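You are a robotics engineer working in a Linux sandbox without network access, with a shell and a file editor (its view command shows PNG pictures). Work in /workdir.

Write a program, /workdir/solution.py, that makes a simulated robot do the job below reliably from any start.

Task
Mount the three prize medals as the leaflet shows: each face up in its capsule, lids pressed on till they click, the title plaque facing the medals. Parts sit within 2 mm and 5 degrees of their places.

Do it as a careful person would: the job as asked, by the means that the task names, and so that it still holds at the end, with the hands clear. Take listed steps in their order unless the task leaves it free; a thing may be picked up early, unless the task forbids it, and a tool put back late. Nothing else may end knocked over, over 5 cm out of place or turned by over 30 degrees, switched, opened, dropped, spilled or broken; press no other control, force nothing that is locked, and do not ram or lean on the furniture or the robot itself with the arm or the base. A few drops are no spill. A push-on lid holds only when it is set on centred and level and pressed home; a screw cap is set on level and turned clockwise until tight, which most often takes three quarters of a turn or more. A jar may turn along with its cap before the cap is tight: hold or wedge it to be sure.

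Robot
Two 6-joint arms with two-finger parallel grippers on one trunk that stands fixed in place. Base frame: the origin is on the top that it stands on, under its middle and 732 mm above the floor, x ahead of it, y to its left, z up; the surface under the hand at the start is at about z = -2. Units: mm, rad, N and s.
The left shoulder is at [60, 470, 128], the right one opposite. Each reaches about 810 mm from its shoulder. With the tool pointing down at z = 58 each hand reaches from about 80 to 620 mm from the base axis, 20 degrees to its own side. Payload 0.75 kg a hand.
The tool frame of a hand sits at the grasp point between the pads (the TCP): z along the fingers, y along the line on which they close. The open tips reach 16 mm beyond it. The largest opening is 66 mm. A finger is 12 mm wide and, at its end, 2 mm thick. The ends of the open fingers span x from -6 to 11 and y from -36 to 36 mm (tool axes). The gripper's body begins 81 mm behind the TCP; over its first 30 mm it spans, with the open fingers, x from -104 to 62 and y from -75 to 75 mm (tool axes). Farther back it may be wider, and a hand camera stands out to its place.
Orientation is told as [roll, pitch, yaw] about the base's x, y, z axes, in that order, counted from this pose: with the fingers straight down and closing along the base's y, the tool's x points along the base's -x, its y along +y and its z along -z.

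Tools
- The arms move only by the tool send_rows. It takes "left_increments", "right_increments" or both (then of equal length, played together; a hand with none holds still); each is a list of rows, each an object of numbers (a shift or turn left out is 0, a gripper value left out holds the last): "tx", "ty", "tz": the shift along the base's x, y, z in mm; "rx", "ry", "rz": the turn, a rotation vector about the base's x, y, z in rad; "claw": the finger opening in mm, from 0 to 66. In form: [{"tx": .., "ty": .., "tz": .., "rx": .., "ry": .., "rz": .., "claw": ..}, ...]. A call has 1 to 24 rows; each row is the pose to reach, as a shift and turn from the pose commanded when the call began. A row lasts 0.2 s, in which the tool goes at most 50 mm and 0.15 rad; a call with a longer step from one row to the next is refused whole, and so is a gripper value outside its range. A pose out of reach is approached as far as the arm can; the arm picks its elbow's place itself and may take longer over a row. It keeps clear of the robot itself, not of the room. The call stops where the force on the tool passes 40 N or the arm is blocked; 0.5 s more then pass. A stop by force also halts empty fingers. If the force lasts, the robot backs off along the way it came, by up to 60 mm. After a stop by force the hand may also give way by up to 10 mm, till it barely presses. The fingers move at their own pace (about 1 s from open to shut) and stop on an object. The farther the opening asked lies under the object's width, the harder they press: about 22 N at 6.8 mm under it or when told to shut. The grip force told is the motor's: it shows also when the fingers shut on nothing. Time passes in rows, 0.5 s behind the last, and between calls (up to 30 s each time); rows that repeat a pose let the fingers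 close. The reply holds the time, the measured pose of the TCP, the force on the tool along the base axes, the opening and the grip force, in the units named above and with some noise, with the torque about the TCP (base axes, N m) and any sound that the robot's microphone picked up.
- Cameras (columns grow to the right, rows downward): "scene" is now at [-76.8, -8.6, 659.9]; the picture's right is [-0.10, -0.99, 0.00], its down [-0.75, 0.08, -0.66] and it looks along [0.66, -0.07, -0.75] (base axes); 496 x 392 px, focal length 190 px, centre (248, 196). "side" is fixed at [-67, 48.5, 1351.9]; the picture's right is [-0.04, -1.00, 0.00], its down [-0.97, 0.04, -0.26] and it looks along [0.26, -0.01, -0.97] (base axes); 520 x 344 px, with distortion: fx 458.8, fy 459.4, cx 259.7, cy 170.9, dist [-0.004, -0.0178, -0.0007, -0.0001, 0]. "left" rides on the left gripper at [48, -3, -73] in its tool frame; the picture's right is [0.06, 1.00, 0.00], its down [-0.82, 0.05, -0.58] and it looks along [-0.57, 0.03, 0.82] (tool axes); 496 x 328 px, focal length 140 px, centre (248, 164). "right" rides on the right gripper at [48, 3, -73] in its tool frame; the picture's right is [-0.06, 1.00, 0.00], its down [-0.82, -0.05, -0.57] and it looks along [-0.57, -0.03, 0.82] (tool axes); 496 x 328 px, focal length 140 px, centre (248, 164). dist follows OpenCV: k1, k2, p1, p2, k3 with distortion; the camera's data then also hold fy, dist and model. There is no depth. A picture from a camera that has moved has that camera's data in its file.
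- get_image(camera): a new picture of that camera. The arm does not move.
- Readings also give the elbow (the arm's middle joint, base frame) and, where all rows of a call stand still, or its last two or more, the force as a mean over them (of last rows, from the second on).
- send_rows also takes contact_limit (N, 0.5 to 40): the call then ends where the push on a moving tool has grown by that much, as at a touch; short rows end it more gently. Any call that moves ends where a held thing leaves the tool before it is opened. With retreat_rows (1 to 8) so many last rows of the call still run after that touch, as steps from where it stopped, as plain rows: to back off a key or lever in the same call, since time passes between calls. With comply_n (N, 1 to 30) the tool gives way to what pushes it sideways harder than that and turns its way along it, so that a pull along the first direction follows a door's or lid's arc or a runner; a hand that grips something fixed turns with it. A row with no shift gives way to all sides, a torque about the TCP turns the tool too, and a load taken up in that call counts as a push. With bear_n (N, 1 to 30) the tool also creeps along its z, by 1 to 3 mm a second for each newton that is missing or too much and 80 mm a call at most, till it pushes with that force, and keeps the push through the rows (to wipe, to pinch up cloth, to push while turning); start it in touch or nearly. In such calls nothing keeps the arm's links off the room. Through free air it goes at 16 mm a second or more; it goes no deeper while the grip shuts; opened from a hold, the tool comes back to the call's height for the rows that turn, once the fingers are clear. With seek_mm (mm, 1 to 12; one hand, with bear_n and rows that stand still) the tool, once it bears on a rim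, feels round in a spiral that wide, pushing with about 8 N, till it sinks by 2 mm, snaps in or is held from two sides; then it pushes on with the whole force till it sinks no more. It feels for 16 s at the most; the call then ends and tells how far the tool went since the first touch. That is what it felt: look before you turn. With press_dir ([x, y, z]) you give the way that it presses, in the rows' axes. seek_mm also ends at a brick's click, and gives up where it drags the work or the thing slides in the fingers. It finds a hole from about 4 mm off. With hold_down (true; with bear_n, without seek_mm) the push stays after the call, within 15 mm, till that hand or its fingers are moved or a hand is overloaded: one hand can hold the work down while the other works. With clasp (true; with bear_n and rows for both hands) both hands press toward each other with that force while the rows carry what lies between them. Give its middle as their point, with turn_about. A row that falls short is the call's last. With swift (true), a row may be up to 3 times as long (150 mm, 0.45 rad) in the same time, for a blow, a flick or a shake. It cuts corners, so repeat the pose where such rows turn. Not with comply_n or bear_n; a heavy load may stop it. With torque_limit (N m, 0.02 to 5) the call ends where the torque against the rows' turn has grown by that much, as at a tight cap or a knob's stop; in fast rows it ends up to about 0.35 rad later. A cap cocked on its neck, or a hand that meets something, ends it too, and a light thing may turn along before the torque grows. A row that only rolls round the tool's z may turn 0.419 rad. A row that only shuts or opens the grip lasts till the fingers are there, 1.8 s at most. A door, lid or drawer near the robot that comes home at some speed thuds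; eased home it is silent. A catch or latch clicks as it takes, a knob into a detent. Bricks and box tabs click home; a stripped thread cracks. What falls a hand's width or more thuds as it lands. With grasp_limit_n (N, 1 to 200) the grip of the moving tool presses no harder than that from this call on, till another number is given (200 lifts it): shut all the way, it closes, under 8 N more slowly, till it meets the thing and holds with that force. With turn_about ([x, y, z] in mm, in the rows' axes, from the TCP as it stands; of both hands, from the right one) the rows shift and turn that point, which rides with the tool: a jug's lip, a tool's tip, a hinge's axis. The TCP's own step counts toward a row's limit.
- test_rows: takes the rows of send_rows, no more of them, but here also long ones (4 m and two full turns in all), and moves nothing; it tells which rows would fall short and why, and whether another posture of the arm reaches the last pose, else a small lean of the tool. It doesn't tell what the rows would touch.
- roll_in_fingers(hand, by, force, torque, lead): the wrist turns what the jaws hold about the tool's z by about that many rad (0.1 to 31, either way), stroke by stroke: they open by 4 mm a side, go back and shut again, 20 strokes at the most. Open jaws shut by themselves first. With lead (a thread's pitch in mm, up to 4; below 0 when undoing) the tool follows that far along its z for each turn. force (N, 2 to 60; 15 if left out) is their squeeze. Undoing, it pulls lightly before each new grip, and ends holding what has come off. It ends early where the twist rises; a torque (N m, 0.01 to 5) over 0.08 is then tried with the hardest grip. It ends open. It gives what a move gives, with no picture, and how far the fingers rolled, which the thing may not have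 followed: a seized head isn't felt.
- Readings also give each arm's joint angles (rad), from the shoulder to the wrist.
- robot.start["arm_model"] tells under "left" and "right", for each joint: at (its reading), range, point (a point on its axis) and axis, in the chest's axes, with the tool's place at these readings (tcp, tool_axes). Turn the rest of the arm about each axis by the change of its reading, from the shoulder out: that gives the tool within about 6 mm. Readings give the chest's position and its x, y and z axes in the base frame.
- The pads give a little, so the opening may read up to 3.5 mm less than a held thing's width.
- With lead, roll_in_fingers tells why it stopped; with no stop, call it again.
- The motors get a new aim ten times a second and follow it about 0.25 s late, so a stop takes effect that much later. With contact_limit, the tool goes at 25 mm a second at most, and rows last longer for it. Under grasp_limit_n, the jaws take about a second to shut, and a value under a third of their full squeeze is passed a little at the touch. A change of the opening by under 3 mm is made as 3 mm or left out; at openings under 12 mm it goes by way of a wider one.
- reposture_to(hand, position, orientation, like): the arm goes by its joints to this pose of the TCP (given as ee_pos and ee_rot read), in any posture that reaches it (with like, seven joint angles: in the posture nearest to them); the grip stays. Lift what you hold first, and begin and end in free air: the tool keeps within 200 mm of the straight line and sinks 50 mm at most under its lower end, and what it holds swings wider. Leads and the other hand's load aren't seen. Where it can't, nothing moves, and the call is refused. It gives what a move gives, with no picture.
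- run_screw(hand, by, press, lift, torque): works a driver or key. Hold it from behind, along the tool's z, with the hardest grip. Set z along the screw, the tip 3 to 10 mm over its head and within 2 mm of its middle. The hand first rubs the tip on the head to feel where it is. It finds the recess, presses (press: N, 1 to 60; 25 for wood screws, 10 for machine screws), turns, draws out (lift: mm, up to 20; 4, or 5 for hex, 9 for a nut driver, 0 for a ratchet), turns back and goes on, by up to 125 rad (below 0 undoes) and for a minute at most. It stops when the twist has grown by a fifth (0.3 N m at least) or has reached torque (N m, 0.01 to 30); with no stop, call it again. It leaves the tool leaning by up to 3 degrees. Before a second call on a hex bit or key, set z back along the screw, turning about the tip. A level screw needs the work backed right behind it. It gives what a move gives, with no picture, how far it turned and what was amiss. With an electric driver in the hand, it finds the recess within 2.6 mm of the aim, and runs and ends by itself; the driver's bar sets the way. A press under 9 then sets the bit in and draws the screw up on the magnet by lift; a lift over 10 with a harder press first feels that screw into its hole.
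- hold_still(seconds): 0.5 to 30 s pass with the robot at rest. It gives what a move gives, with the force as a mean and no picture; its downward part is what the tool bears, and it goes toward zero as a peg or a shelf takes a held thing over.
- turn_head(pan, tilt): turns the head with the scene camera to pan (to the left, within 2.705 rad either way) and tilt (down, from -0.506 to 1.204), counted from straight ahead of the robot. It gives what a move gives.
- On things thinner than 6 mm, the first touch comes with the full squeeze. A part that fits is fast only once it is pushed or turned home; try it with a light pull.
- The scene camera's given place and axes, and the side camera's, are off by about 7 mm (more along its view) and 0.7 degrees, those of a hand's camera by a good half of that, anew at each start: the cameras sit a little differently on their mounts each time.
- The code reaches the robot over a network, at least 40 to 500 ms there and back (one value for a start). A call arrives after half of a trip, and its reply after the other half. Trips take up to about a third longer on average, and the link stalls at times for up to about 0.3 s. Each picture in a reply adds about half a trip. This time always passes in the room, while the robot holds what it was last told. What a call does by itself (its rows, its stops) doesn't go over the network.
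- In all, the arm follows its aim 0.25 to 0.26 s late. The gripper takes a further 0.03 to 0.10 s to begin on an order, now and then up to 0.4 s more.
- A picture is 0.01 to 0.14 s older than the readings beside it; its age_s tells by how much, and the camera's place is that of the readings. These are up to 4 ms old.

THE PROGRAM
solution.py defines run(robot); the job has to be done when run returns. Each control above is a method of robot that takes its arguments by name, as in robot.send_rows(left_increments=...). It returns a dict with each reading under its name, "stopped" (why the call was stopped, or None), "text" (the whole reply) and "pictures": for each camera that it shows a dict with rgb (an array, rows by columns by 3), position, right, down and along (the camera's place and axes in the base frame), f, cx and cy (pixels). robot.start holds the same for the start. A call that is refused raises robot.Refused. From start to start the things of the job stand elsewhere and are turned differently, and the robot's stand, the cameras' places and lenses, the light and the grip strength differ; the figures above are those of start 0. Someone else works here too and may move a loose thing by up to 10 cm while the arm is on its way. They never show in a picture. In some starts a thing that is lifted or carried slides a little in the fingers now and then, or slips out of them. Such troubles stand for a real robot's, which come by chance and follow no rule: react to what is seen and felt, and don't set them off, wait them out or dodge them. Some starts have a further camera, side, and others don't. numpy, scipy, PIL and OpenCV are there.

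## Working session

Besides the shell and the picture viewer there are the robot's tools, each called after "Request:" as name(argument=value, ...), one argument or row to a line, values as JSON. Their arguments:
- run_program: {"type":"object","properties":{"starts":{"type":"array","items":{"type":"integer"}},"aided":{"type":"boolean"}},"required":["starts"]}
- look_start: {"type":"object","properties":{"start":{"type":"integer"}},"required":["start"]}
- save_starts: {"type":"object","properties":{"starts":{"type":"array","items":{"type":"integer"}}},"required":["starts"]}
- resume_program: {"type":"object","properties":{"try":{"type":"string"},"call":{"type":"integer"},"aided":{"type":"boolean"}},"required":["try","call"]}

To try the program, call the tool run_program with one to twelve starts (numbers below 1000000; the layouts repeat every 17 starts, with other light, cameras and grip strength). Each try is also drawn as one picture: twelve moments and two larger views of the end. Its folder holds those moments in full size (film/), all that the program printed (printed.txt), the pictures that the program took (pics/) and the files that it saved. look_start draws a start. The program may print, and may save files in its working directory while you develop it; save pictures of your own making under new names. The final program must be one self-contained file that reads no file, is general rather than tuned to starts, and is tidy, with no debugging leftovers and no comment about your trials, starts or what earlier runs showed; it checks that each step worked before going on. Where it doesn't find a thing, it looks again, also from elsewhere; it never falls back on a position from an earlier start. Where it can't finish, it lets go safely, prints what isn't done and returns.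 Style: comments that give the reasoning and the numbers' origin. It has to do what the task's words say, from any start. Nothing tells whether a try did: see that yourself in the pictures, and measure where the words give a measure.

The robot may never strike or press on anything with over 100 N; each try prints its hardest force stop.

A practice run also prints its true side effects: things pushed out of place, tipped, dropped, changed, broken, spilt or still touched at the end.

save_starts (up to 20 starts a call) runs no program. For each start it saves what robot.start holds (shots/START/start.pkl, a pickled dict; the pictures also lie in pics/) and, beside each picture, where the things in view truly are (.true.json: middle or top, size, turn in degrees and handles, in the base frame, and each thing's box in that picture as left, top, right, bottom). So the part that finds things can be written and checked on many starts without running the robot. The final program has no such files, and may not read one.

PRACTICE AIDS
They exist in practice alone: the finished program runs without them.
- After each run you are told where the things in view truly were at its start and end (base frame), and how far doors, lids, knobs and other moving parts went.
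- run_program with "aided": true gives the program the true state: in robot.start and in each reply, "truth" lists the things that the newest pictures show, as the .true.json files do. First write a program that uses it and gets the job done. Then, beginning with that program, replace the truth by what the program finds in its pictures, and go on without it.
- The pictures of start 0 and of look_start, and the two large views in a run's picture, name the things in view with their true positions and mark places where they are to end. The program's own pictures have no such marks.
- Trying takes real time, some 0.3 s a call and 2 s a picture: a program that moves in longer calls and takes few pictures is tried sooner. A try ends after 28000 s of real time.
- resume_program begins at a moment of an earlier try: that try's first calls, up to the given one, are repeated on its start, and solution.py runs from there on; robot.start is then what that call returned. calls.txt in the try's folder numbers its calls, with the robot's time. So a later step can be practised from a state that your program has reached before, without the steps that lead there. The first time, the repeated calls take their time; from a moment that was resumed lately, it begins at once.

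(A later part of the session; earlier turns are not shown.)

Request:
run_program(
  starts=[240,241,242,243,244,245,246,247],
  aided=true,
)

```text
start 240: the program ran to its end; ended at 1964 s after 1173 calls; force stops 0; side effects: none; picture: runs/040_start240/film.png
truly, at the start (base frame, mm): small capsule cup middle [228.0, 273.0, 13.0], turned 105.0 degrees; bronze prize medal middle [366.0, 5.0, 16.0], turned -94.0 degrees; large capsule cup middle [315.0, 286.0, 13.0], turned -2.0 degrees; gold prize medal middle [361.0, -85.0, 16.0], turned -94.0 degrees; medium capsule cup middle [458.0, 245.0, 7.0], turned 172.0 degrees; silver prize medal middle [372.0, 100.0, 16.0], turned -94.0 degrees; title plaque middle [402.0, 218.0, 20.0], turned -94.0 degrees; small capsule lid middle [359.0, -220.0, 9.0], turned 61.0 degrees; large capsule lid middle [226.0, -302.0, 7.0], turned 83.0 degrees; medium capsule lid middle [158.0, -167.0, 6.0], turned 179.0 degrees; postage printer print key middle [529.0, -371.0, 120.0], slid to -0.0 (shut 0.0, open 3.0); numbering press knob middle [250.0, -564.0, 65.0], turned to -0.0 degrees (shut 0.0, open 18.0); postage printer middle [542.0, -371.0, 53.0], turned -94.0 degrees; postcard bundle middle [551.0, -597.0, 45.0], turned -113.0 degrees; postcard bundle middle [541.0, -587.0, 23.0], turned -87.0 degrees; numbering press middle [254.0, -564.0, 33.0], turned -94.0 degrees
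truly, at the end (base frame, mm): small capsule cup middle [251.0, 89.0, 29.0], turned 73.0 degrees; bronze prize medal middle [251.0, 90.0, 34.0], turned -91.0 degrees; large capsule cup middle [246.0, 12.0, 29.0], turned -34.0 degrees; gold prize medal middle [245.0, 12.0, 34.0], turned -92.0 degrees; medium capsule cup middle [242.0, -65.0, 29.0], turned -129.0 degrees; silver prize medal middle [241.0, -65.0, 34.0], turned -92.0 degrees; title plaque middle [371.0, 135.0, 26.0], turned -96.0 degrees; small capsule lid middle [251.0, 89.0, 35.0], turned 26.0 degrees; large capsule lid middle [246.0, 12.0, 35.0], turned 143.0 degrees; medium capsule lid middle [242.0, -65.0, 35.0], turned 152.0 degrees; library seal press lever middle [301.0, 585.0, 123.0], turned to -0.0 degrees (shut 0.0, open 26.0); numbering press knob middle [250.0, -564.0, 65.0], turned to -0.0 degrees (shut 0.0, open 18.0); library seal press seal die middle [328.0, 584.0, 49.0], slid to -0.0 (shut 0.0, open 16.0); postage printer print key middle [529.0, -371.0, 120.0], slid to -0.0 (shut 0.0, open 3.0); numbering press middle [254.0, -564.0, 33.0], turned -94.0 degrees; library seal press middle [328.0, 584.0, 40.0], turned -94.0 degrees
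truly, parts that move: postage printer print key slides from 0 (shut) to 3 (open) mm: -0 at the start, -0 to -0 on the way, -0 at the end; numbering press knob turns from 0 (shut) to 18 (open) degrees: -0 at the start, -0 to -0 on the way, -0 at the end; library seal press lever turns from 0 (shut) to 26 (open) degrees: -0 at the start, -0 to -0 on the way, -0 at the end; library seal press seal die slides from 0 (shut) to 16 (open) mm: -0 at the start, -0 to -0 on the way, -0 at the end; sleeve heat sealer bar turns from 0 (shut) to 24 (open) degrees: -0 at the start, -0 to -0 on the way, -0 at the end; desk right top drawer slides from 0 (shut) to 360 (open) mm: 0 at the start, 0 to 0 on the way, 0 at the end
title plaque: every try has failed
Not done: title plaque

start 241: the program ran to its end; ended at 3077 s after 2015 calls; force stops 0; side effects: none; picture: runs/040_start241/film.png
truly, at the start (base frame, mm): small capsule cup middle [418.0, 278.0, 9.0], turned 48.0 degrees; bronze prize medal middle [366.0, 32.0, 18.0], turned -85.0 degrees; large capsule cup middle [298.0, 247.0, 15.0], turned 95.0 degrees; gold prize medal middle [373.0, -58.0, 18.0], turned -85.0 degrees; medium capsule cup middle [326.0, 335.0, 15.0], turned -46.0 degrees; silver prize medal middle [358.0, 127.0, 18.0], turned -85.0 degrees; title plaque middle [371.0, 248.0, 23.0], turned -85.0 degrees; small capsule lid middle [411.0, -169.0, 11.0], turned -179.0 degrees; large capsule lid middle [214.0, -286.0, 8.0], turned 76.0 degrees; medium capsule lid middle [311.0, -292.0, 8.0], turned 14.0 degrees; numbering press knob middle [332.0, -548.0, 68.0], turned to -0.0 degrees (shut 0.0, open 18.0); numbering press middle [336.0, -547.0, 36.0], turned -85.0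 degrees; postage printer print key middle [580.0, -317.0, 123.0], slid to -0.0 (shut 0.0, open 3.0); postcard bundle middle [634.0, -538.0, 48.0], turned -104.0 degrees; postcard bundle middle [623.0, -529.0, 26.0], turned -78.0 degrees; postage printer middle [593.0, -316.0, 55.0], turned -85.0 degrees
truly, at the end (base frame, mm): 
truly, parts that move: numbering press knob turns from 0 (shut) to 18 (open) degrees: -0 at the start, -0 to -0 on the way, -0 at the end; postage printer print key slides from 0 (shut) to 3 (open) mm: -0 at the start, -0 to -0 on the way, -0 at the end; library seal press lever turns from 0 (shut) to 26 (open) degrees: -0 at the start, -0 to -0 on the way, -0 at the end; library seal press seal die slides from 0 (shut) to 16 (open) mm: -0 at the start, -0 to -0 on the way, -0 at the end; sleeve heat sealer bar turns from 0 (shut) to 24 (open) degrees: -0 at the start, -0 to -0 on the way, -0 at the end
small cup: every try has failed
title plaque: every try has failed
Not done: small cup, small medal, small lid, small capsule, title plaque

start 242: the program ran to its end; ended at 1514 s after 814 calls; force stops 0; side effects: none; picture: runs/040_start242/film.png
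truly, at the start (base frame, mm): small capsule cup middle [447.0, 216.0, 21.0], turned -8.0 degrees; bronze prize medal middle [383.0, -4.0, 24.0], turned -91.0 degrees; large capsule cup middle [300.0, 188.0, 21.0], turned 31.0 degrees; gold prize medal middle [381.0, -94.0, 24.0], turned -91.0 degrees; medium capsule cup middle [328.0, 267.0, 21.0], turned -106.0 degrees; silver prize medal middle [386.0, 91.0, 24.0], turned -91.0 degrees; title plaque middle [412.0, 210.0, 28.0], turned -91.0 degrees; small capsule lid middle [405.0, -198.0, 17.0], turned 82.0 degrees; large capsule lid middle [265.0, -308.0, 17.0], turned -89.0 degrees; medium capsule lid middle [173.0, -177.0, 11.0], turned -148.0 degrees; medal stand middle [273.0, -2.0, 25.0], turned -91.0 degrees; medal board middle [318.0, -3.0, 10.0], turned -91.0 degrees; library seal press lever middle [297.0, 573.0, 131.0], turned to -0.0 degrees (shut 0.0, open 26.0); sleeve heat sealer bar middle [601.0, 335.0, 95.0], turned to -0.0 degrees (shut 0.0, open 24.0); medal leaflet middle [586.0, -49.0, 131.0], turned -95.0 degrees; library seal press seal die middle [324.0, 572.0, 57.0], slid to -0.0 (shut 0.0, open 16.0)
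truly, at the end (base frame, mm): small capsule cup middle [436.0, 63.0, 31.0], turned -70.0 degrees; bronze prize medal middle [383.0, -4.0, 24.0], turned -91.0 degrees; large capsule cup middle [263.0, -2.0, 37.0], turned 20.0 degrees; gold prize medal middle [262.0, -2.0, 42.0], turned -91.0 degrees; medium capsule cup middle [261.0, -80.0, 37.0], turned -131.0 degrees; silver prize medal middle [260.0, -80.0, 42.0], turned -90.0 degrees; title plaque middle [395.0, 167.0, 28.0], turned -91.0 degrees; small capsule lid middle [405.0, -198.0, 17.0], turned 82.0 degrees; large capsule lid middle [263.0, -2.0, 43.0], turned -54.0 degrees; medium capsule lid middle [261.0, -80.0, 43.0], turned -99.0 degrees; library seal press lever middle [297.0, 573.0, 131.0], turned to -0.0 degrees (shut 0.0, open 26.0); numbering press knob middle [288.0, -577.0, 73.0], turned to -0.0 degrees (shut 0.0, open 18.0); library seal press seal die middle [324.0, 572.0, 57.0], slid to -0.0 (shut 0.0, open 16.0); library seal press middle [324.0, 572.0, 48.0], turned -91.0 degrees; numbering press middle [292.0, -577.0, 41.0], turned -91.0 degrees; postage printer print key middle [560.0, -374.0, 128.0], slid to -0.0 (shut 0.0, open 3.0)
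truly, parts that move: library seal press lever turns from 0 (shut) to 26 (open) degrees: -0 at the start, -0 to -0 on the way, -0 at the end; sleeve heat sealer bar turns from 0 (shut) to 24 (open) degrees: -0 at the start, -0 to -0 on the way, -0 at the end; library seal press seal die slides from 0 (shut) to 16 (open) mm: -0 at the start, -0 to -0 on the way, -0 at the end; numbering press knob turns from 0 (shut) to 18 (open) degrees: -0 at the start, -0 to -0 on the way, -0 at the end; postage printer print key slides from 0 (shut) to 3 (open) mm: -0 at the start, -0 to -0 on the way, -0 at the end; coin counting bank zero key slides from 0 (shut) to 3 (open) mm: -0 at the start, -0 to -0 on the way, -0 at the end; desk right top drawer slides from 0 (shut) to 360 (open) mm: 0 at the start, 0 to 0 on the way, 0 at the end
small cup: it is not to be found
title plaque: it is not to be found
Not done: small cup, small medal, small lid, small capsule, title plaque

start 243: the program ran to its end; ended at 1195 s after 722 calls; force stops 0; side effects: none; picture: runs/040_start243/film.png
truly, at the start (base frame, mm): small capsule cup middle [232.0, 197.0, 20.0], turned 96.0 degrees; bronze prize medal middle [400.0, -93.0, 23.0], turned -90.0 degrees; large capsule cup middle [254.0, 124.0, 20.0], turned -170.0 degrees; gold prize medal middle [400.0, -183.0, 23.0], turned -90.0 degrees; medium capsule cup middle [415.0, 206.0, 20.0], turned -2.0 degrees; silver prize medal middle [399.0, 2.0, 23.0], turned -90.0 degrees; title plaque middle [421.0, 123.0, 27.0], turned -90.0 degrees; small capsule lid middle [392.0, -343.0, 16.0], turned -51.0 degrees; large capsule lid middle [245.0, -370.0, 16.0], turned 61.0 degrees; medium capsule lid middle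 [266.0, -266.0, 16.0], turned -90.0 degrees; medal stand middle [290.0, -93.0, 24.0], turned -90.0 degrees; medal board middle [335.0, -93.0, 9.0], turned -90.0 degrees; medal leaflet middle [596.0, -158.0, 130.0], turned -88.0 degrees; sleeve heat sealer bar middle [606.0, 254.0, 93.0], turned to -0.0 degrees (shut 0.0, open 24.0); library seal press lever middle [294.0, 482.0, 130.0], turned to -0.0 degrees (shut 0.0, open 26.0); sleeve heat sealer middle [595.0, 254.0, 35.0], turned -90.0 degrees
truly, at the end (base frame, mm): small capsule cup middle [279.0, -18.0, 36.0], turned 77.0 degrees; bronze prize medal middle [278.0, -17.0, 41.0], turned -89.0 degrees; large capsule cup middle [279.0, -93.0, 36.0], turned 180.0 degrees; gold prize medal middle [278.0, -94.0, 41.0], turned -88.0 degrees; medium capsule cup middle [280.0, -170.0, 36.0], turned -45.0 degrees; silver prize medal middle [281.0, -171.0, 41.0], turned -90.0 degrees; title plaque middle [350.0, -14.0, 27.0], turned -87.0 degrees; small capsule lid middle [279.0, -18.0, 42.0], turned -25.0 degrees; large capsule lid middle [279.0, -93.0, 42.0], turned 75.0 degrees; medium capsule lid middle [280.0, -170.0, 42.0], turned -39.0 degrees; library seal press lever middle [294.0, 482.0, 130.0], turned to -0.0 degrees (shut 0.0, open 26.0); library seal press seal die middle [321.0, 482.0, 56.0], slid to -0.0 (shut 0.0, open 16.0); library seal press middle [321.0, 482.0, 47.0], turned -90.0 degrees; hole punch lever middle [297.0, 672.0, 72.0], turned to -0.0 degrees (shut 0.0, open 20.0); numbering press knob middle [324.0, -668.0, 72.0], turned to -0.0 degrees (shut 0.0, open 18.0); coin counting bank zero key middle [531.0, 539.0, 77.0], slid to -0.0 (shut 0.0, open 3.0)
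truly, parts that move: sleeve heat sealer bar turns from 0 (shut) to 24 (open) degrees: -0 at the start, -0 to -0 on the way, -0 at the end; library seal press lever turns from 0 (shut) to 26 (open) degrees: -0 at the start, -0 to -0 on the way, -0 at the end; library seal press seal die slides from 0 (shut) to 16 (open) mm: -0 at the start, -0 to -0 on the way, -0 at the end; hole punch lever turns from 0 (shut) to 20 (open) degrees: -0 at the start, -0 to -0 on the way, -0 at the end; numbering press knob turns from 0 (shut) to 18 (open) degrees: -0 at the start, -0 to -0 on the way, -0 at the end; coin counting bank zero key slides from 0 (shut) to 3 (open) mm: -0 at the start, -0 to -0 on the way, -0 at the end; postage printer print key slides from 0 (shut) to 3 (open) mm: -0 at the start, -0 to -0 on the way, -0 at the end; desk right top drawer slides from 0 (shut) to 360 (open) mm: 0 at the start, 0 to 0 on the way, 0 at the end
title plaque: neither hand can take it
Not done: title plaque

start 244: the program ran to its end; ended at 1295 s after 795 calls; force stops 0; side effects: none; picture: runs/040_start244/film.png
truly, at the start (base frame, mm): small capsule cup middle [287.0, 221.0, 17.0], turned 75.0 degrees; bronze prize medal middle [398.0, -2.0, 20.0], turned -95.0 degrees; large capsule cup middle [362.0, 283.0, 17.0], turned 108.0 degrees; gold prize medal middle [389.0, -92.0, 20.0], turned -95.0 degrees; medium capsule cup middle [456.0, 297.0, 17.0], turned 98.0 degrees; silver prize medal middle [407.0, 92.0, 20.0], turned -95.0 degrees; title plaque middle [441.0, 209.0, 25.0], turned -95.0 degrees; small capsule lid middle [414.0, -204.0, 13.0], turned 114.0 degrees; large capsule lid middle [262.0, -341.0, -1.0], turned 96.0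 degrees; medium capsule lid middle [216.0, -156.0, 13.0], turned 141.0 degrees; medal stand middle [288.0, 8.0, 22.0], turned -95.0 degrees; medal board middle [333.0, 4.0, 7.0], turned -95.0 degrees; medal leaflet middle [592.0, -28.0, 127.0], turned -99.0 degrees; library seal press lever middle [352.0, 580.0, 128.0], turned to -0.0 degrees (shut 0.0, open 26.0); sleeve heat sealer bar middle [639.0, 321.0, 91.0], turned to -0.0 degrees (shut 0.0, open 24.0); library seal press seal die middle [379.0, 577.0, 54.0], slid to -0.0 (shut 0.0, open 16.0)
truly, at the end (base frame, mm): small capsule cup middle [285.0, 86.0, 33.0], turned 64.0 degrees; bronze prize medal middle [285.0, 86.0, 39.0], turned -95.0 degrees; large capsule cup middle [278.0, 9.0, 33.0], turned 90.0 degrees; gold prize medal middle [278.0, 8.0, 39.0], turned -95.0 degrees; medium capsule cup middle [270.0, -68.0, 33.0], turned 54.0 degrees; silver prize medal middle [270.0, -67.0, 39.0], turned -96.0 degrees; title plaque middle [327.0, 5.0, 41.0], turned -95.0 degrees; small capsule lid middle [285.0, 86.0, 40.0], turned -177.0 degrees; large capsule lid middle [278.0, 9.0, 40.0], turned 117.0 degrees; medium capsule lid middle [270.0, -68.0, 40.0], turned 125.0 degrees; library seal press lever middle [352.0, 580.0, 128.0], turned to -0.0 degrees (shut 0.0, open 26.0); numbering press knob middle [263.0, -567.0, 70.0], turned to -0.0 degrees (shut 0.0, open 18.0); library seal press seal die middle [379.0, 577.0, 54.0], slid to -0.0 (shut 0.0, open 16.0); numbering press middle [267.0, -567.0, 38.0], turned -95.0 degrees; library seal press middle [379.0, 577.0, 45.0], turned -95.0 degrees; postage printer print key middle [548.0, -383.0, 125.0], slid to -0.0 (shut 0.0, open 3.0)
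truly, parts that move: library seal press lever turns from 0 (shut) to 26 (open) degrees: -0 at the start, -0 to -0 on the way, -0 at the end; sleeve heat sealer bar turns from 0 (shut) to 24 (open) degrees: -0 at the start, -0 to -0 on the way, -0 at the end; library seal press seal die slides from 0 (shut) to 16 (open) mm: -0 at the start, -0 to -0 on the way, -0 at the end; numbering press knob turns from 0 (shut) to 18 (open) degrees: -0 at the start, -0 to -0 on the way, -0 at the end; postage printer print key slides from 0 (shut) to 3 (open) mm: -0 at the start, -0 to -0 on the way, -0 at the end; hole punch lever turns from 0 (shut) to 20 (open) degrees: -0 at the start, -0 to -0 on the way, -0 at the end; desk right top drawer slides from 0 (shut) to 360 (open) mm: 54.6 at the start, 54.6 to 54.6 on the way, 54.6 at the end
All three medals and the plaque are mounted.

start 245: the program ran to its end; ended at 1086 s after 678 calls; force stops 0; side effects: none; picture: runs/040_start245/film.png
truly, at the start (base frame, mm): small capsule cup middle [250.0, 349.0, 20.0], turned -164.0 degrees; bronze prize medal middle [378.0, 68.0, 23.0], turned -86.0 degrees; large capsule cup middle [182.0, 324.0, 20.0], turned -20.0 degrees; gold prize medal middle [384.0, -22.0, 23.0], turned -86.0 degrees; medium capsule cup middle [174.0, -17.0, 13.0], turned -6.0 degrees; silver prize medal middle [371.0, 163.0, 23.0], turned -86.0 degrees; title plaque middle [385.0, 284.0, 28.0], turned -86.0 degrees; small capsule lid middle [406.0, -151.0, 16.0], turned 166.0 degrees; large capsule lid middle [172.0, -173.0, 2.0], turned 85.0 degrees; medium capsule lid middle [367.0, -236.0, 16.0], turned -64.0 degrees; numbering press knob middle [340.0, -512.0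, 73.0], turned to -0.0 degrees (shut 0.0, open 18.0); numbering press middle [343.0, -511.0, 41.0], turned -86.0 degrees; library seal press lever middle [235.0, 634.0, 130.0], turned to -0.0 degrees (shut 0.0, open 26.0); postage printer print key middle [590.0, -283.0, 128.0], slid to -0.0 (shut 0.0, open 3.0); postcard bundle middle [642.0, -505.0, 53.0], turned -105.0 degrees; postcard bundle middle [630.0, -495.0, 31.0], turned -79.0 degrees
truly, at the end (base frame, mm): small capsule cup middle [252.0, 136.0, 36.0], turned 168.0 degrees; bronze prize medal middle [252.0, 136.0, 42.0], turned -86.0 degrees; large capsule cup middle [258.0, 60.0, 36.0], turned -32.0 degrees; gold prize medal middle [258.0, 59.0, 42.0], turned -87.0 degrees; medium capsule cup middle [264.0, -19.0, 36.0], turned -142.0 degrees; silver prize medal middle [263.0, -19.0, 42.0], turned -86.0 degrees; title plaque middle [307.0, 62.0, 44.0], turned -86.0 degrees; small capsule lid middle [252.0, 136.0, 43.0], turned -148.0 degrees; large capsule lid middle [258.0, 60.0, 43.0], turned 115.0 degrees; medium capsule lid middle [264.0, -19.0, 43.0], turned -39.0 degrees; numbering press knob middle [340.0, -512.0, 73.0], turned to -0.0 degrees (shut 0.0, open 18.0); library seal press lever middle [235.0, 634.0, 130.0], turned to -0.0 degrees (shut 0.0, open 26.0); numbering press middle [343.0, -511.0, 41.0], turned -86.0 degrees; library seal press seal die middle [262.0, 636.0, 56.0], slid to -0.0 (shut 0.0, open 16.0); library seal press middle [262.0, 636.0, 48.0], turned -86.0 degrees; sleeve heat sealer bar middle [562.0, 427.0, 94.0], turned to -0.0 degrees (shut 0.0, open 24.0)
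truly, parts that move: numbering press knob turns from 0 (shut) to 18 (open) degrees: -0 at the start, -0 to -0 on the way, -0 at the end; library seal press lever turns from 0 (shut) to 26 (open) degrees: -0 at the start, -0 to -0 on the way, -0 at the end; postage printer print key slides from 0 (shut) to 3 (open) mm: -0 at the start, -0 to -0 on the way, -0 at the end; library seal press seal die slides from 0 (shut) to 16 (open) mm: -0 at the start, -0 to -0 on the way, -0 at the end; sleeve heat sealer bar turns from 0 (shut) to 24 (open) degrees: -0 at the start, -0 to -0 on the way, -0 at the end
All three medals and the plaque are mounted.

start 246: the program ran to its end; ended at 1239 s after 753 calls; force stops 0; side effects: none; picture: runs/040_start246/film.png
truly, at the start (base frame, mm): small capsule cup middle [299.0, 266.0, 21.0], turned -138.0 degrees; bronze prize medal middle [396.0, -46.0, 24.0], turned -97.0 degrees; large capsule cup middle [384.0, 256.0, 21.0], turned 108.0 degrees; gold prize medal middle [385.0, -136.0, 24.0], turned -97.0 degrees; medium capsule cup middle [221.0, 254.0, 14.0], turned -160.0 degrees; silver prize medal middle [407.0, 48.0, 24.0], turned -97.0 degrees; title plaque middle [444.0, 164.0, 28.0], turned -97.0 degrees; small capsule lid middle [369.0, -269.0, 17.0], turned 97.0 degrees; large capsule lid middle [206.0, -357.0, 11.0], turned 15.0 degrees; medium capsule lid middle [254.0, -215.0, 17.0], turned -55.0 degrees; medal stand middle [287.0, -33.0, 25.0], turned -97.0 degrees; medal board middle [331.0, -39.0, 10.0], turned -97.0 degrees; medal leaflet middle [591.0, -79.0, 131.0], turned -92.0 degrees; library seal press lever middle [363.0, 537.0, 131.0], turned to -0.0 degrees (shut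 0.0, open 26.0); library seal press seal die middle [390.0, 533.0, 57.0], slid to -0.0 (shut 0.0, open 16.0); sleeve heat sealer bar middle [644.0, 272.0, 95.0], turned to -0.0 degrees (shut 0.0, open 24.0)
truly, at the end (base frame, mm): small capsule cup middle [285.0, 43.0, 37.0], turned -120.0 degrees; bronze prize medal middle [284.0, 43.0, 42.0], turned -97.0 degrees; large capsule cup middle [275.0, -32.0, 37.0], turned 80.0 degrees; gold prize medal middle [275.0, -32.0, 42.0], turned -95.0 degrees; medium capsule cup middle [268.0, -109.0, 37.0], turned 72.0 degrees; silver prize medal middle [268.0, -110.0, 42.0], turned -97.0 degrees; title plaque middle [325.0, -37.0, 44.0], turned -97.0 degrees; small capsule lid middle [285.0, 43.0, 44.0], turned 107.0 degrees; large capsule lid middle [275.0, -32.0, 44.0], turned 66.0 degrees; medium capsule lid middle [268.0, -109.0, 44.0], turned -101.0 degrees; library seal press lever middle [363.0, 537.0, 131.0], turned to -0.0 degrees (shut 0.0, open 26.0); library seal press seal die middle [390.0, 533.0, 57.0], slid to -0.0 (shut 0.0, open 16.0); numbering press knob middle [249.0, -608.0, 73.0], turned to -0.0 degrees (shut 0.0, open 18.0); library seal press middle [390.0, 533.0, 48.0], turned -97.0 degrees; postage printer print key middle [538.0, -431.0, 129.0], slid to -0.0 (shut 0.0, open 3.0); numbering press middle [253.0, -608.0, 41.0], turned -97.0 degrees
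truly, parts that move: library seal press lever turns from 0 (shut) to 26 (open) degrees: -0 at the start, -0 to -0 on the way, -0 at the end; library seal press seal die slides from 0 (shut) to 16 (open) mm: -0 at the start, -0 to -0 on the way, -0 at the end; sleeve heat sealer bar turns from 0 (shut) to 24 (open) degrees: -0 at the start, -0 to -0 on the way, -0 at the end; numbering press knob turns from 0 (shut) to 18 (open) degrees: -0 at the start, -0 to -0 on the way, -0 at the end; postage printer print key slides from 0 (shut) to 3 (open) mm: -0 at the start, -0 to -0 on the way, -0 at the end; coin counting bank zero key slides from 0 (shut) to 3 (open) mm: -0 at the start, -0 to -0 on the way, -0 at the end; hole punch lever turns from 0 (shut) to 20 (open) degrees: -0 at the start, -0 to -0 on the way, -0 at the end; desk right top drawer slides from 0 (shut) to 360 (open) mm: 0 at the start, 0 to 0 on the way, 0 at the end
All three medals and the plaque are mounted.

start 247: the program ran to its end; ended at 1587 s after 1046 calls; force stops 0; side effects: none; picture: runs/040_start247/film.png
truly, at the start (base frame, mm): small capsule cup middle [183.0, 197.0, 14.0], turned 136.0 degrees; bronze prize medal middle [348.0, -84.0, 17.0], turned -89.0 degrees; large capsule cup middle [232.0, 111.0, 14.0], turned 7.0 degrees; gold prize medal middle [350.0, -174.0, 17.0], turned -89.0 degrees; medium capsule cup middle [283.0, 196.0, 14.0], turned 112.0 degrees; silver prize medal middle [347.0, 11.0, 17.0], turned -89.0 degrees; title plaque middle [368.0, 132.0, 21.0], turned -89.0 degrees; small capsule lid middle [356.0, -247.0, 10.0], turned 125.0 degrees; large capsule lid middle [210.0, -414.0, 4.0], turned 170.0 degrees; medium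 capsule lid middle [296.0, -374.0, 10.0], turned -173.0 degrees; postage printer print key middle [540.0, -446.0, 121.0], slid to -0.0 (shut 0.0, open 3.0); postage printer middle [553.0, -445.0, 54.0], turned -89.0 degrees; numbering press knob middle [278.0, -660.0, 66.0], turned to -0.0 degrees (shut 0.0, open 18.0); sleeve heat sealer bar middle [552.0, 265.0, 88.0], turned to -0.0 degrees (shut 0.0, open 24.0); library seal press lever middle [241.0, 478.0, 124.0], turned to -0.0 degrees (shut 0.0, open 26.0); numbering press middle [281.0, -660.0, 34.0], turned -89.0 degrees
truly, at the end (base frame, mm): small capsule cup middle [226.0, -10.0, 30.0], turned 133.0 degrees; bronze prize medal middle [225.0, -11.0, 35.0], turned -89.0 degrees; large capsule cup middle [228.0, -87.0, 30.0], turned -34.0 degrees; gold prize medal middle [228.0, -87.0, 35.0], turned -89.0 degrees; medium capsule cup middle [229.0, -164.0, 30.0], turned -174.0 degrees; silver prize medal middle [346.0, 11.0, 17.0], turned -89.0 degrees; title plaque middle [277.0, -85.0, 37.0], turned -89.0 degrees; small capsule lid middle [226.0, -10.0, 36.0], turned 173.0 degrees; large capsule lid middle [228.0, -87.0, 36.0], turned -108.0 degrees; medium capsule lid middle [296.0, -374.0, 10.0], turned -173.0 degrees; library seal press lever middle [241.0, 478.0, 124.0], turned to -0.0 degrees (shut 0.0, open 26.0); library seal press seal die middle [267.0, 484.0, 50.0], slid to -0.0 (shut 0.0, open 16.0); library seal press middle [267.0, 484.0, 41.0], turned -77.0 degrees; postage printer print key middle [540.0, -446.0, 121.0], slid to -0.0 (shut 0.0, open 3.0); coin counting bank zero key middle [475.0, 548.0, 71.0], slid to -0.0 (shut 0.0, open 3.0); numbering press knob middle [278.0,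 -660.0, 66.0], turned to -0.0 degrees (shut 0.0, open 18.0)
truly, parts that move: postage printer print key slides from 0 (shut) to 3 (open) mm: -0 at the start, -0 to -0 on the way, -0 at the end; numbering press knob turns from 0 (shut) to 18 (open) degrees: -0 at the start, -0 to -0 on the way, -0 at the end; sleeve heat sealer bar turns from 0 (shut) to 24 (open) degrees: -0 at the start, -0 to -0 on the way, -0 at the end; library seal press lever turns from 0 (shut) to 26 (open) degrees: -0 at the start, -0 to -0 on the way, -0 at the end; library seal press seal die slides from 0 (shut) to 16 (open) mm: -0 at the start, -0 to -0 on the way, -0 at the end; coin counting bank zero key slides from 0 (shut) to 3 (open) mm: -0 at the start, -0 to -0 on the way, -0 at the end; desk right top drawer slides from 0 (shut) to 360 (open) mm: 50.6 at the start, 50.6 to 50.6 on the way, 50.6 at the end
medium cup: every try has failed
Not done: medium cup, medium medal, medium lid, medium capsule
```

```bash
cd /workdir; python3 res.py 040 | awk '{k=$0; sub(/^ +[0-9]+ +/,"",k); if(k!=p) print; p=k}' | cut -c1-110 | grep -v "TEST" | head -120; ls -la runs/040_*/log.pkl
```

```text
start240 1173c l z16/27/26 t0/0/0 y+2 | s z16/27/26 t0/0/0 y+3 | m z16/27/26 t0/0/0 y+2 | P z5 t8 y-2
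       552 TROUBLE medium lid row 17 (right hand): the held thing left the tool; the commanded pose is now 
       707 TROUBLE title plaque it is not where it was')
       1165 HOPELESS title plaque Hopeless('every try has failed')
start241 2015c l z16/9/-4 t0/0/17 y+0 | s z-12/9/-0 t177/0/0 y+0 | m z-0/9/-4 t0/0/24 y+0 | P z0 t0 y+0
       109 TROUBLE small cup it is not where it was')
       227 TROUBLE small cup it does not go into its seat')
       521 TROUBLE small cup it does not show between the fingers')
       621 TROUBLE small cup it does not go into its seat')
       1175 HOPELESS small cup Hopeless('every try has failed')
       1305 TROUBLE large lid it is not where it was')
       1475 TROUBLE title plaque it is not where it was')
       2009 HOPELESS title plaque Hopeless('every try has failed')
start242 814c l z16/27/26 t0/0/0 y+0 | s z10/9/-0 t90/0/0 y+0 | m z16/27/26 t0/0/0 y+1 | P z-1 t0 y+0
       66 TROUBLE small cup it is not where it was')
       79 TROUBLE small cup it is not in the fingers')
       114 TROUBLE small cup it is not where it was')
       122 TROUBLE small cup it lies otherwise than planned')
       126 TROUBLE small cup it is not where it was')
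       137 TROUBLE small cup it is not in the fingers')
       144 TROUBLE small cup it is not where it was')
       157 TROUBLE small cup it is not in the fingers')
       206 HOPELESS small cup Hopeless('it is not to be found')
       532 TROUBLE title plaque it is not where it was')
       758 TROUBLE title plaque it does not show between the fingers')
       761 TROUBLE title plaque it is not where it was')
       807 HOPELESS title plaque Hopeless('it is not to be found')
start243 722c l z16/27/26 t0/0/0 y+2 | s z16/27/26 t0/0/0 y+1 | m z16/27/26 t0/0/0 y+0 | P z-1 t0 y+3
       578 TROUBLE title plaque it is not where it was')
       648 TROUBLE title plaque it has to be set down and taken anew')
       663 TROUBLE title plaque it is not where it was')
       682 TROUBLE title plaque where no hand gets to, it may be a chance match')
       695 TROUBLE title plaque it is not where it was')
       714 HOPELESS title plaque Hopeless('neither hand can take it')
start244 795c l z16/28/27 t0/0/0 y+0 | s z16/28/27 t0/0/0 y+0 | m z16/28/27 t0/0/0 y-1 | P z16 t0 y+0
start245 678c l z16/28/27 t0/0/0 y-1 | s z16/28/27 t0/0/0 y+0 | m z16/28/27 t0/0/0 y+0 | P z16 t0 y+0
start246 753c l z16/27/27 t0/0/0 y+2 | s z16/27/27 t0/0/0 y+0 | m z16/27/27 t0/0/0 y+0 | P z15 t0 y+0
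       72 TROUBLE small cup it is not where it was')
       583 TROUBLE medium lid a finger lands on something')
start247 1046c l z16/27/26 t0/0/0 y+0 | s z16/27/26 t0/0/0 y+0 | m z16/9/-0 t180/0/0 y+0 | P z15 t0 y+0
       67 TROUBLE large cup out of reach')
       76 TROUBLE large cup it lies otherwise than planned')
       312 TROUBLE medium cup it does not go into its seat')
       650 TROUBLE medium cup it lies otherwise than planned')
       763 HOPELESS medium cup Hopeless('every try has failed')
-rw-r--r-- 1 agent agent 7092358 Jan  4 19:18 runs/040_start240/log.pkl
-rw-r--r-- 1 agent agent 8353703 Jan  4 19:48 runs/040_start241/log.pkl
-rw-r--r-- 1 agent agent 5577152 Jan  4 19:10 runs/040_start242/log.pkl
-rw-r--r-- 1 agent agent 5228038 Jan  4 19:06 runs/040_start243/log.pkl
-rw-r--r-- 1 agent agent 5537543 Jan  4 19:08 runs/040_start244/log.pkl
-rw-r--r-- 1 agent agent 5032568 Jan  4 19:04 runs/040_start245/log.pkl
-rw-r--r-- 1 agent agent 5353658 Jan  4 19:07 runs/040_start246/log.pkl
-rw-r--r-- 1 agent agent 6594502 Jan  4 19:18 runs/040_start247/log.pkl
```

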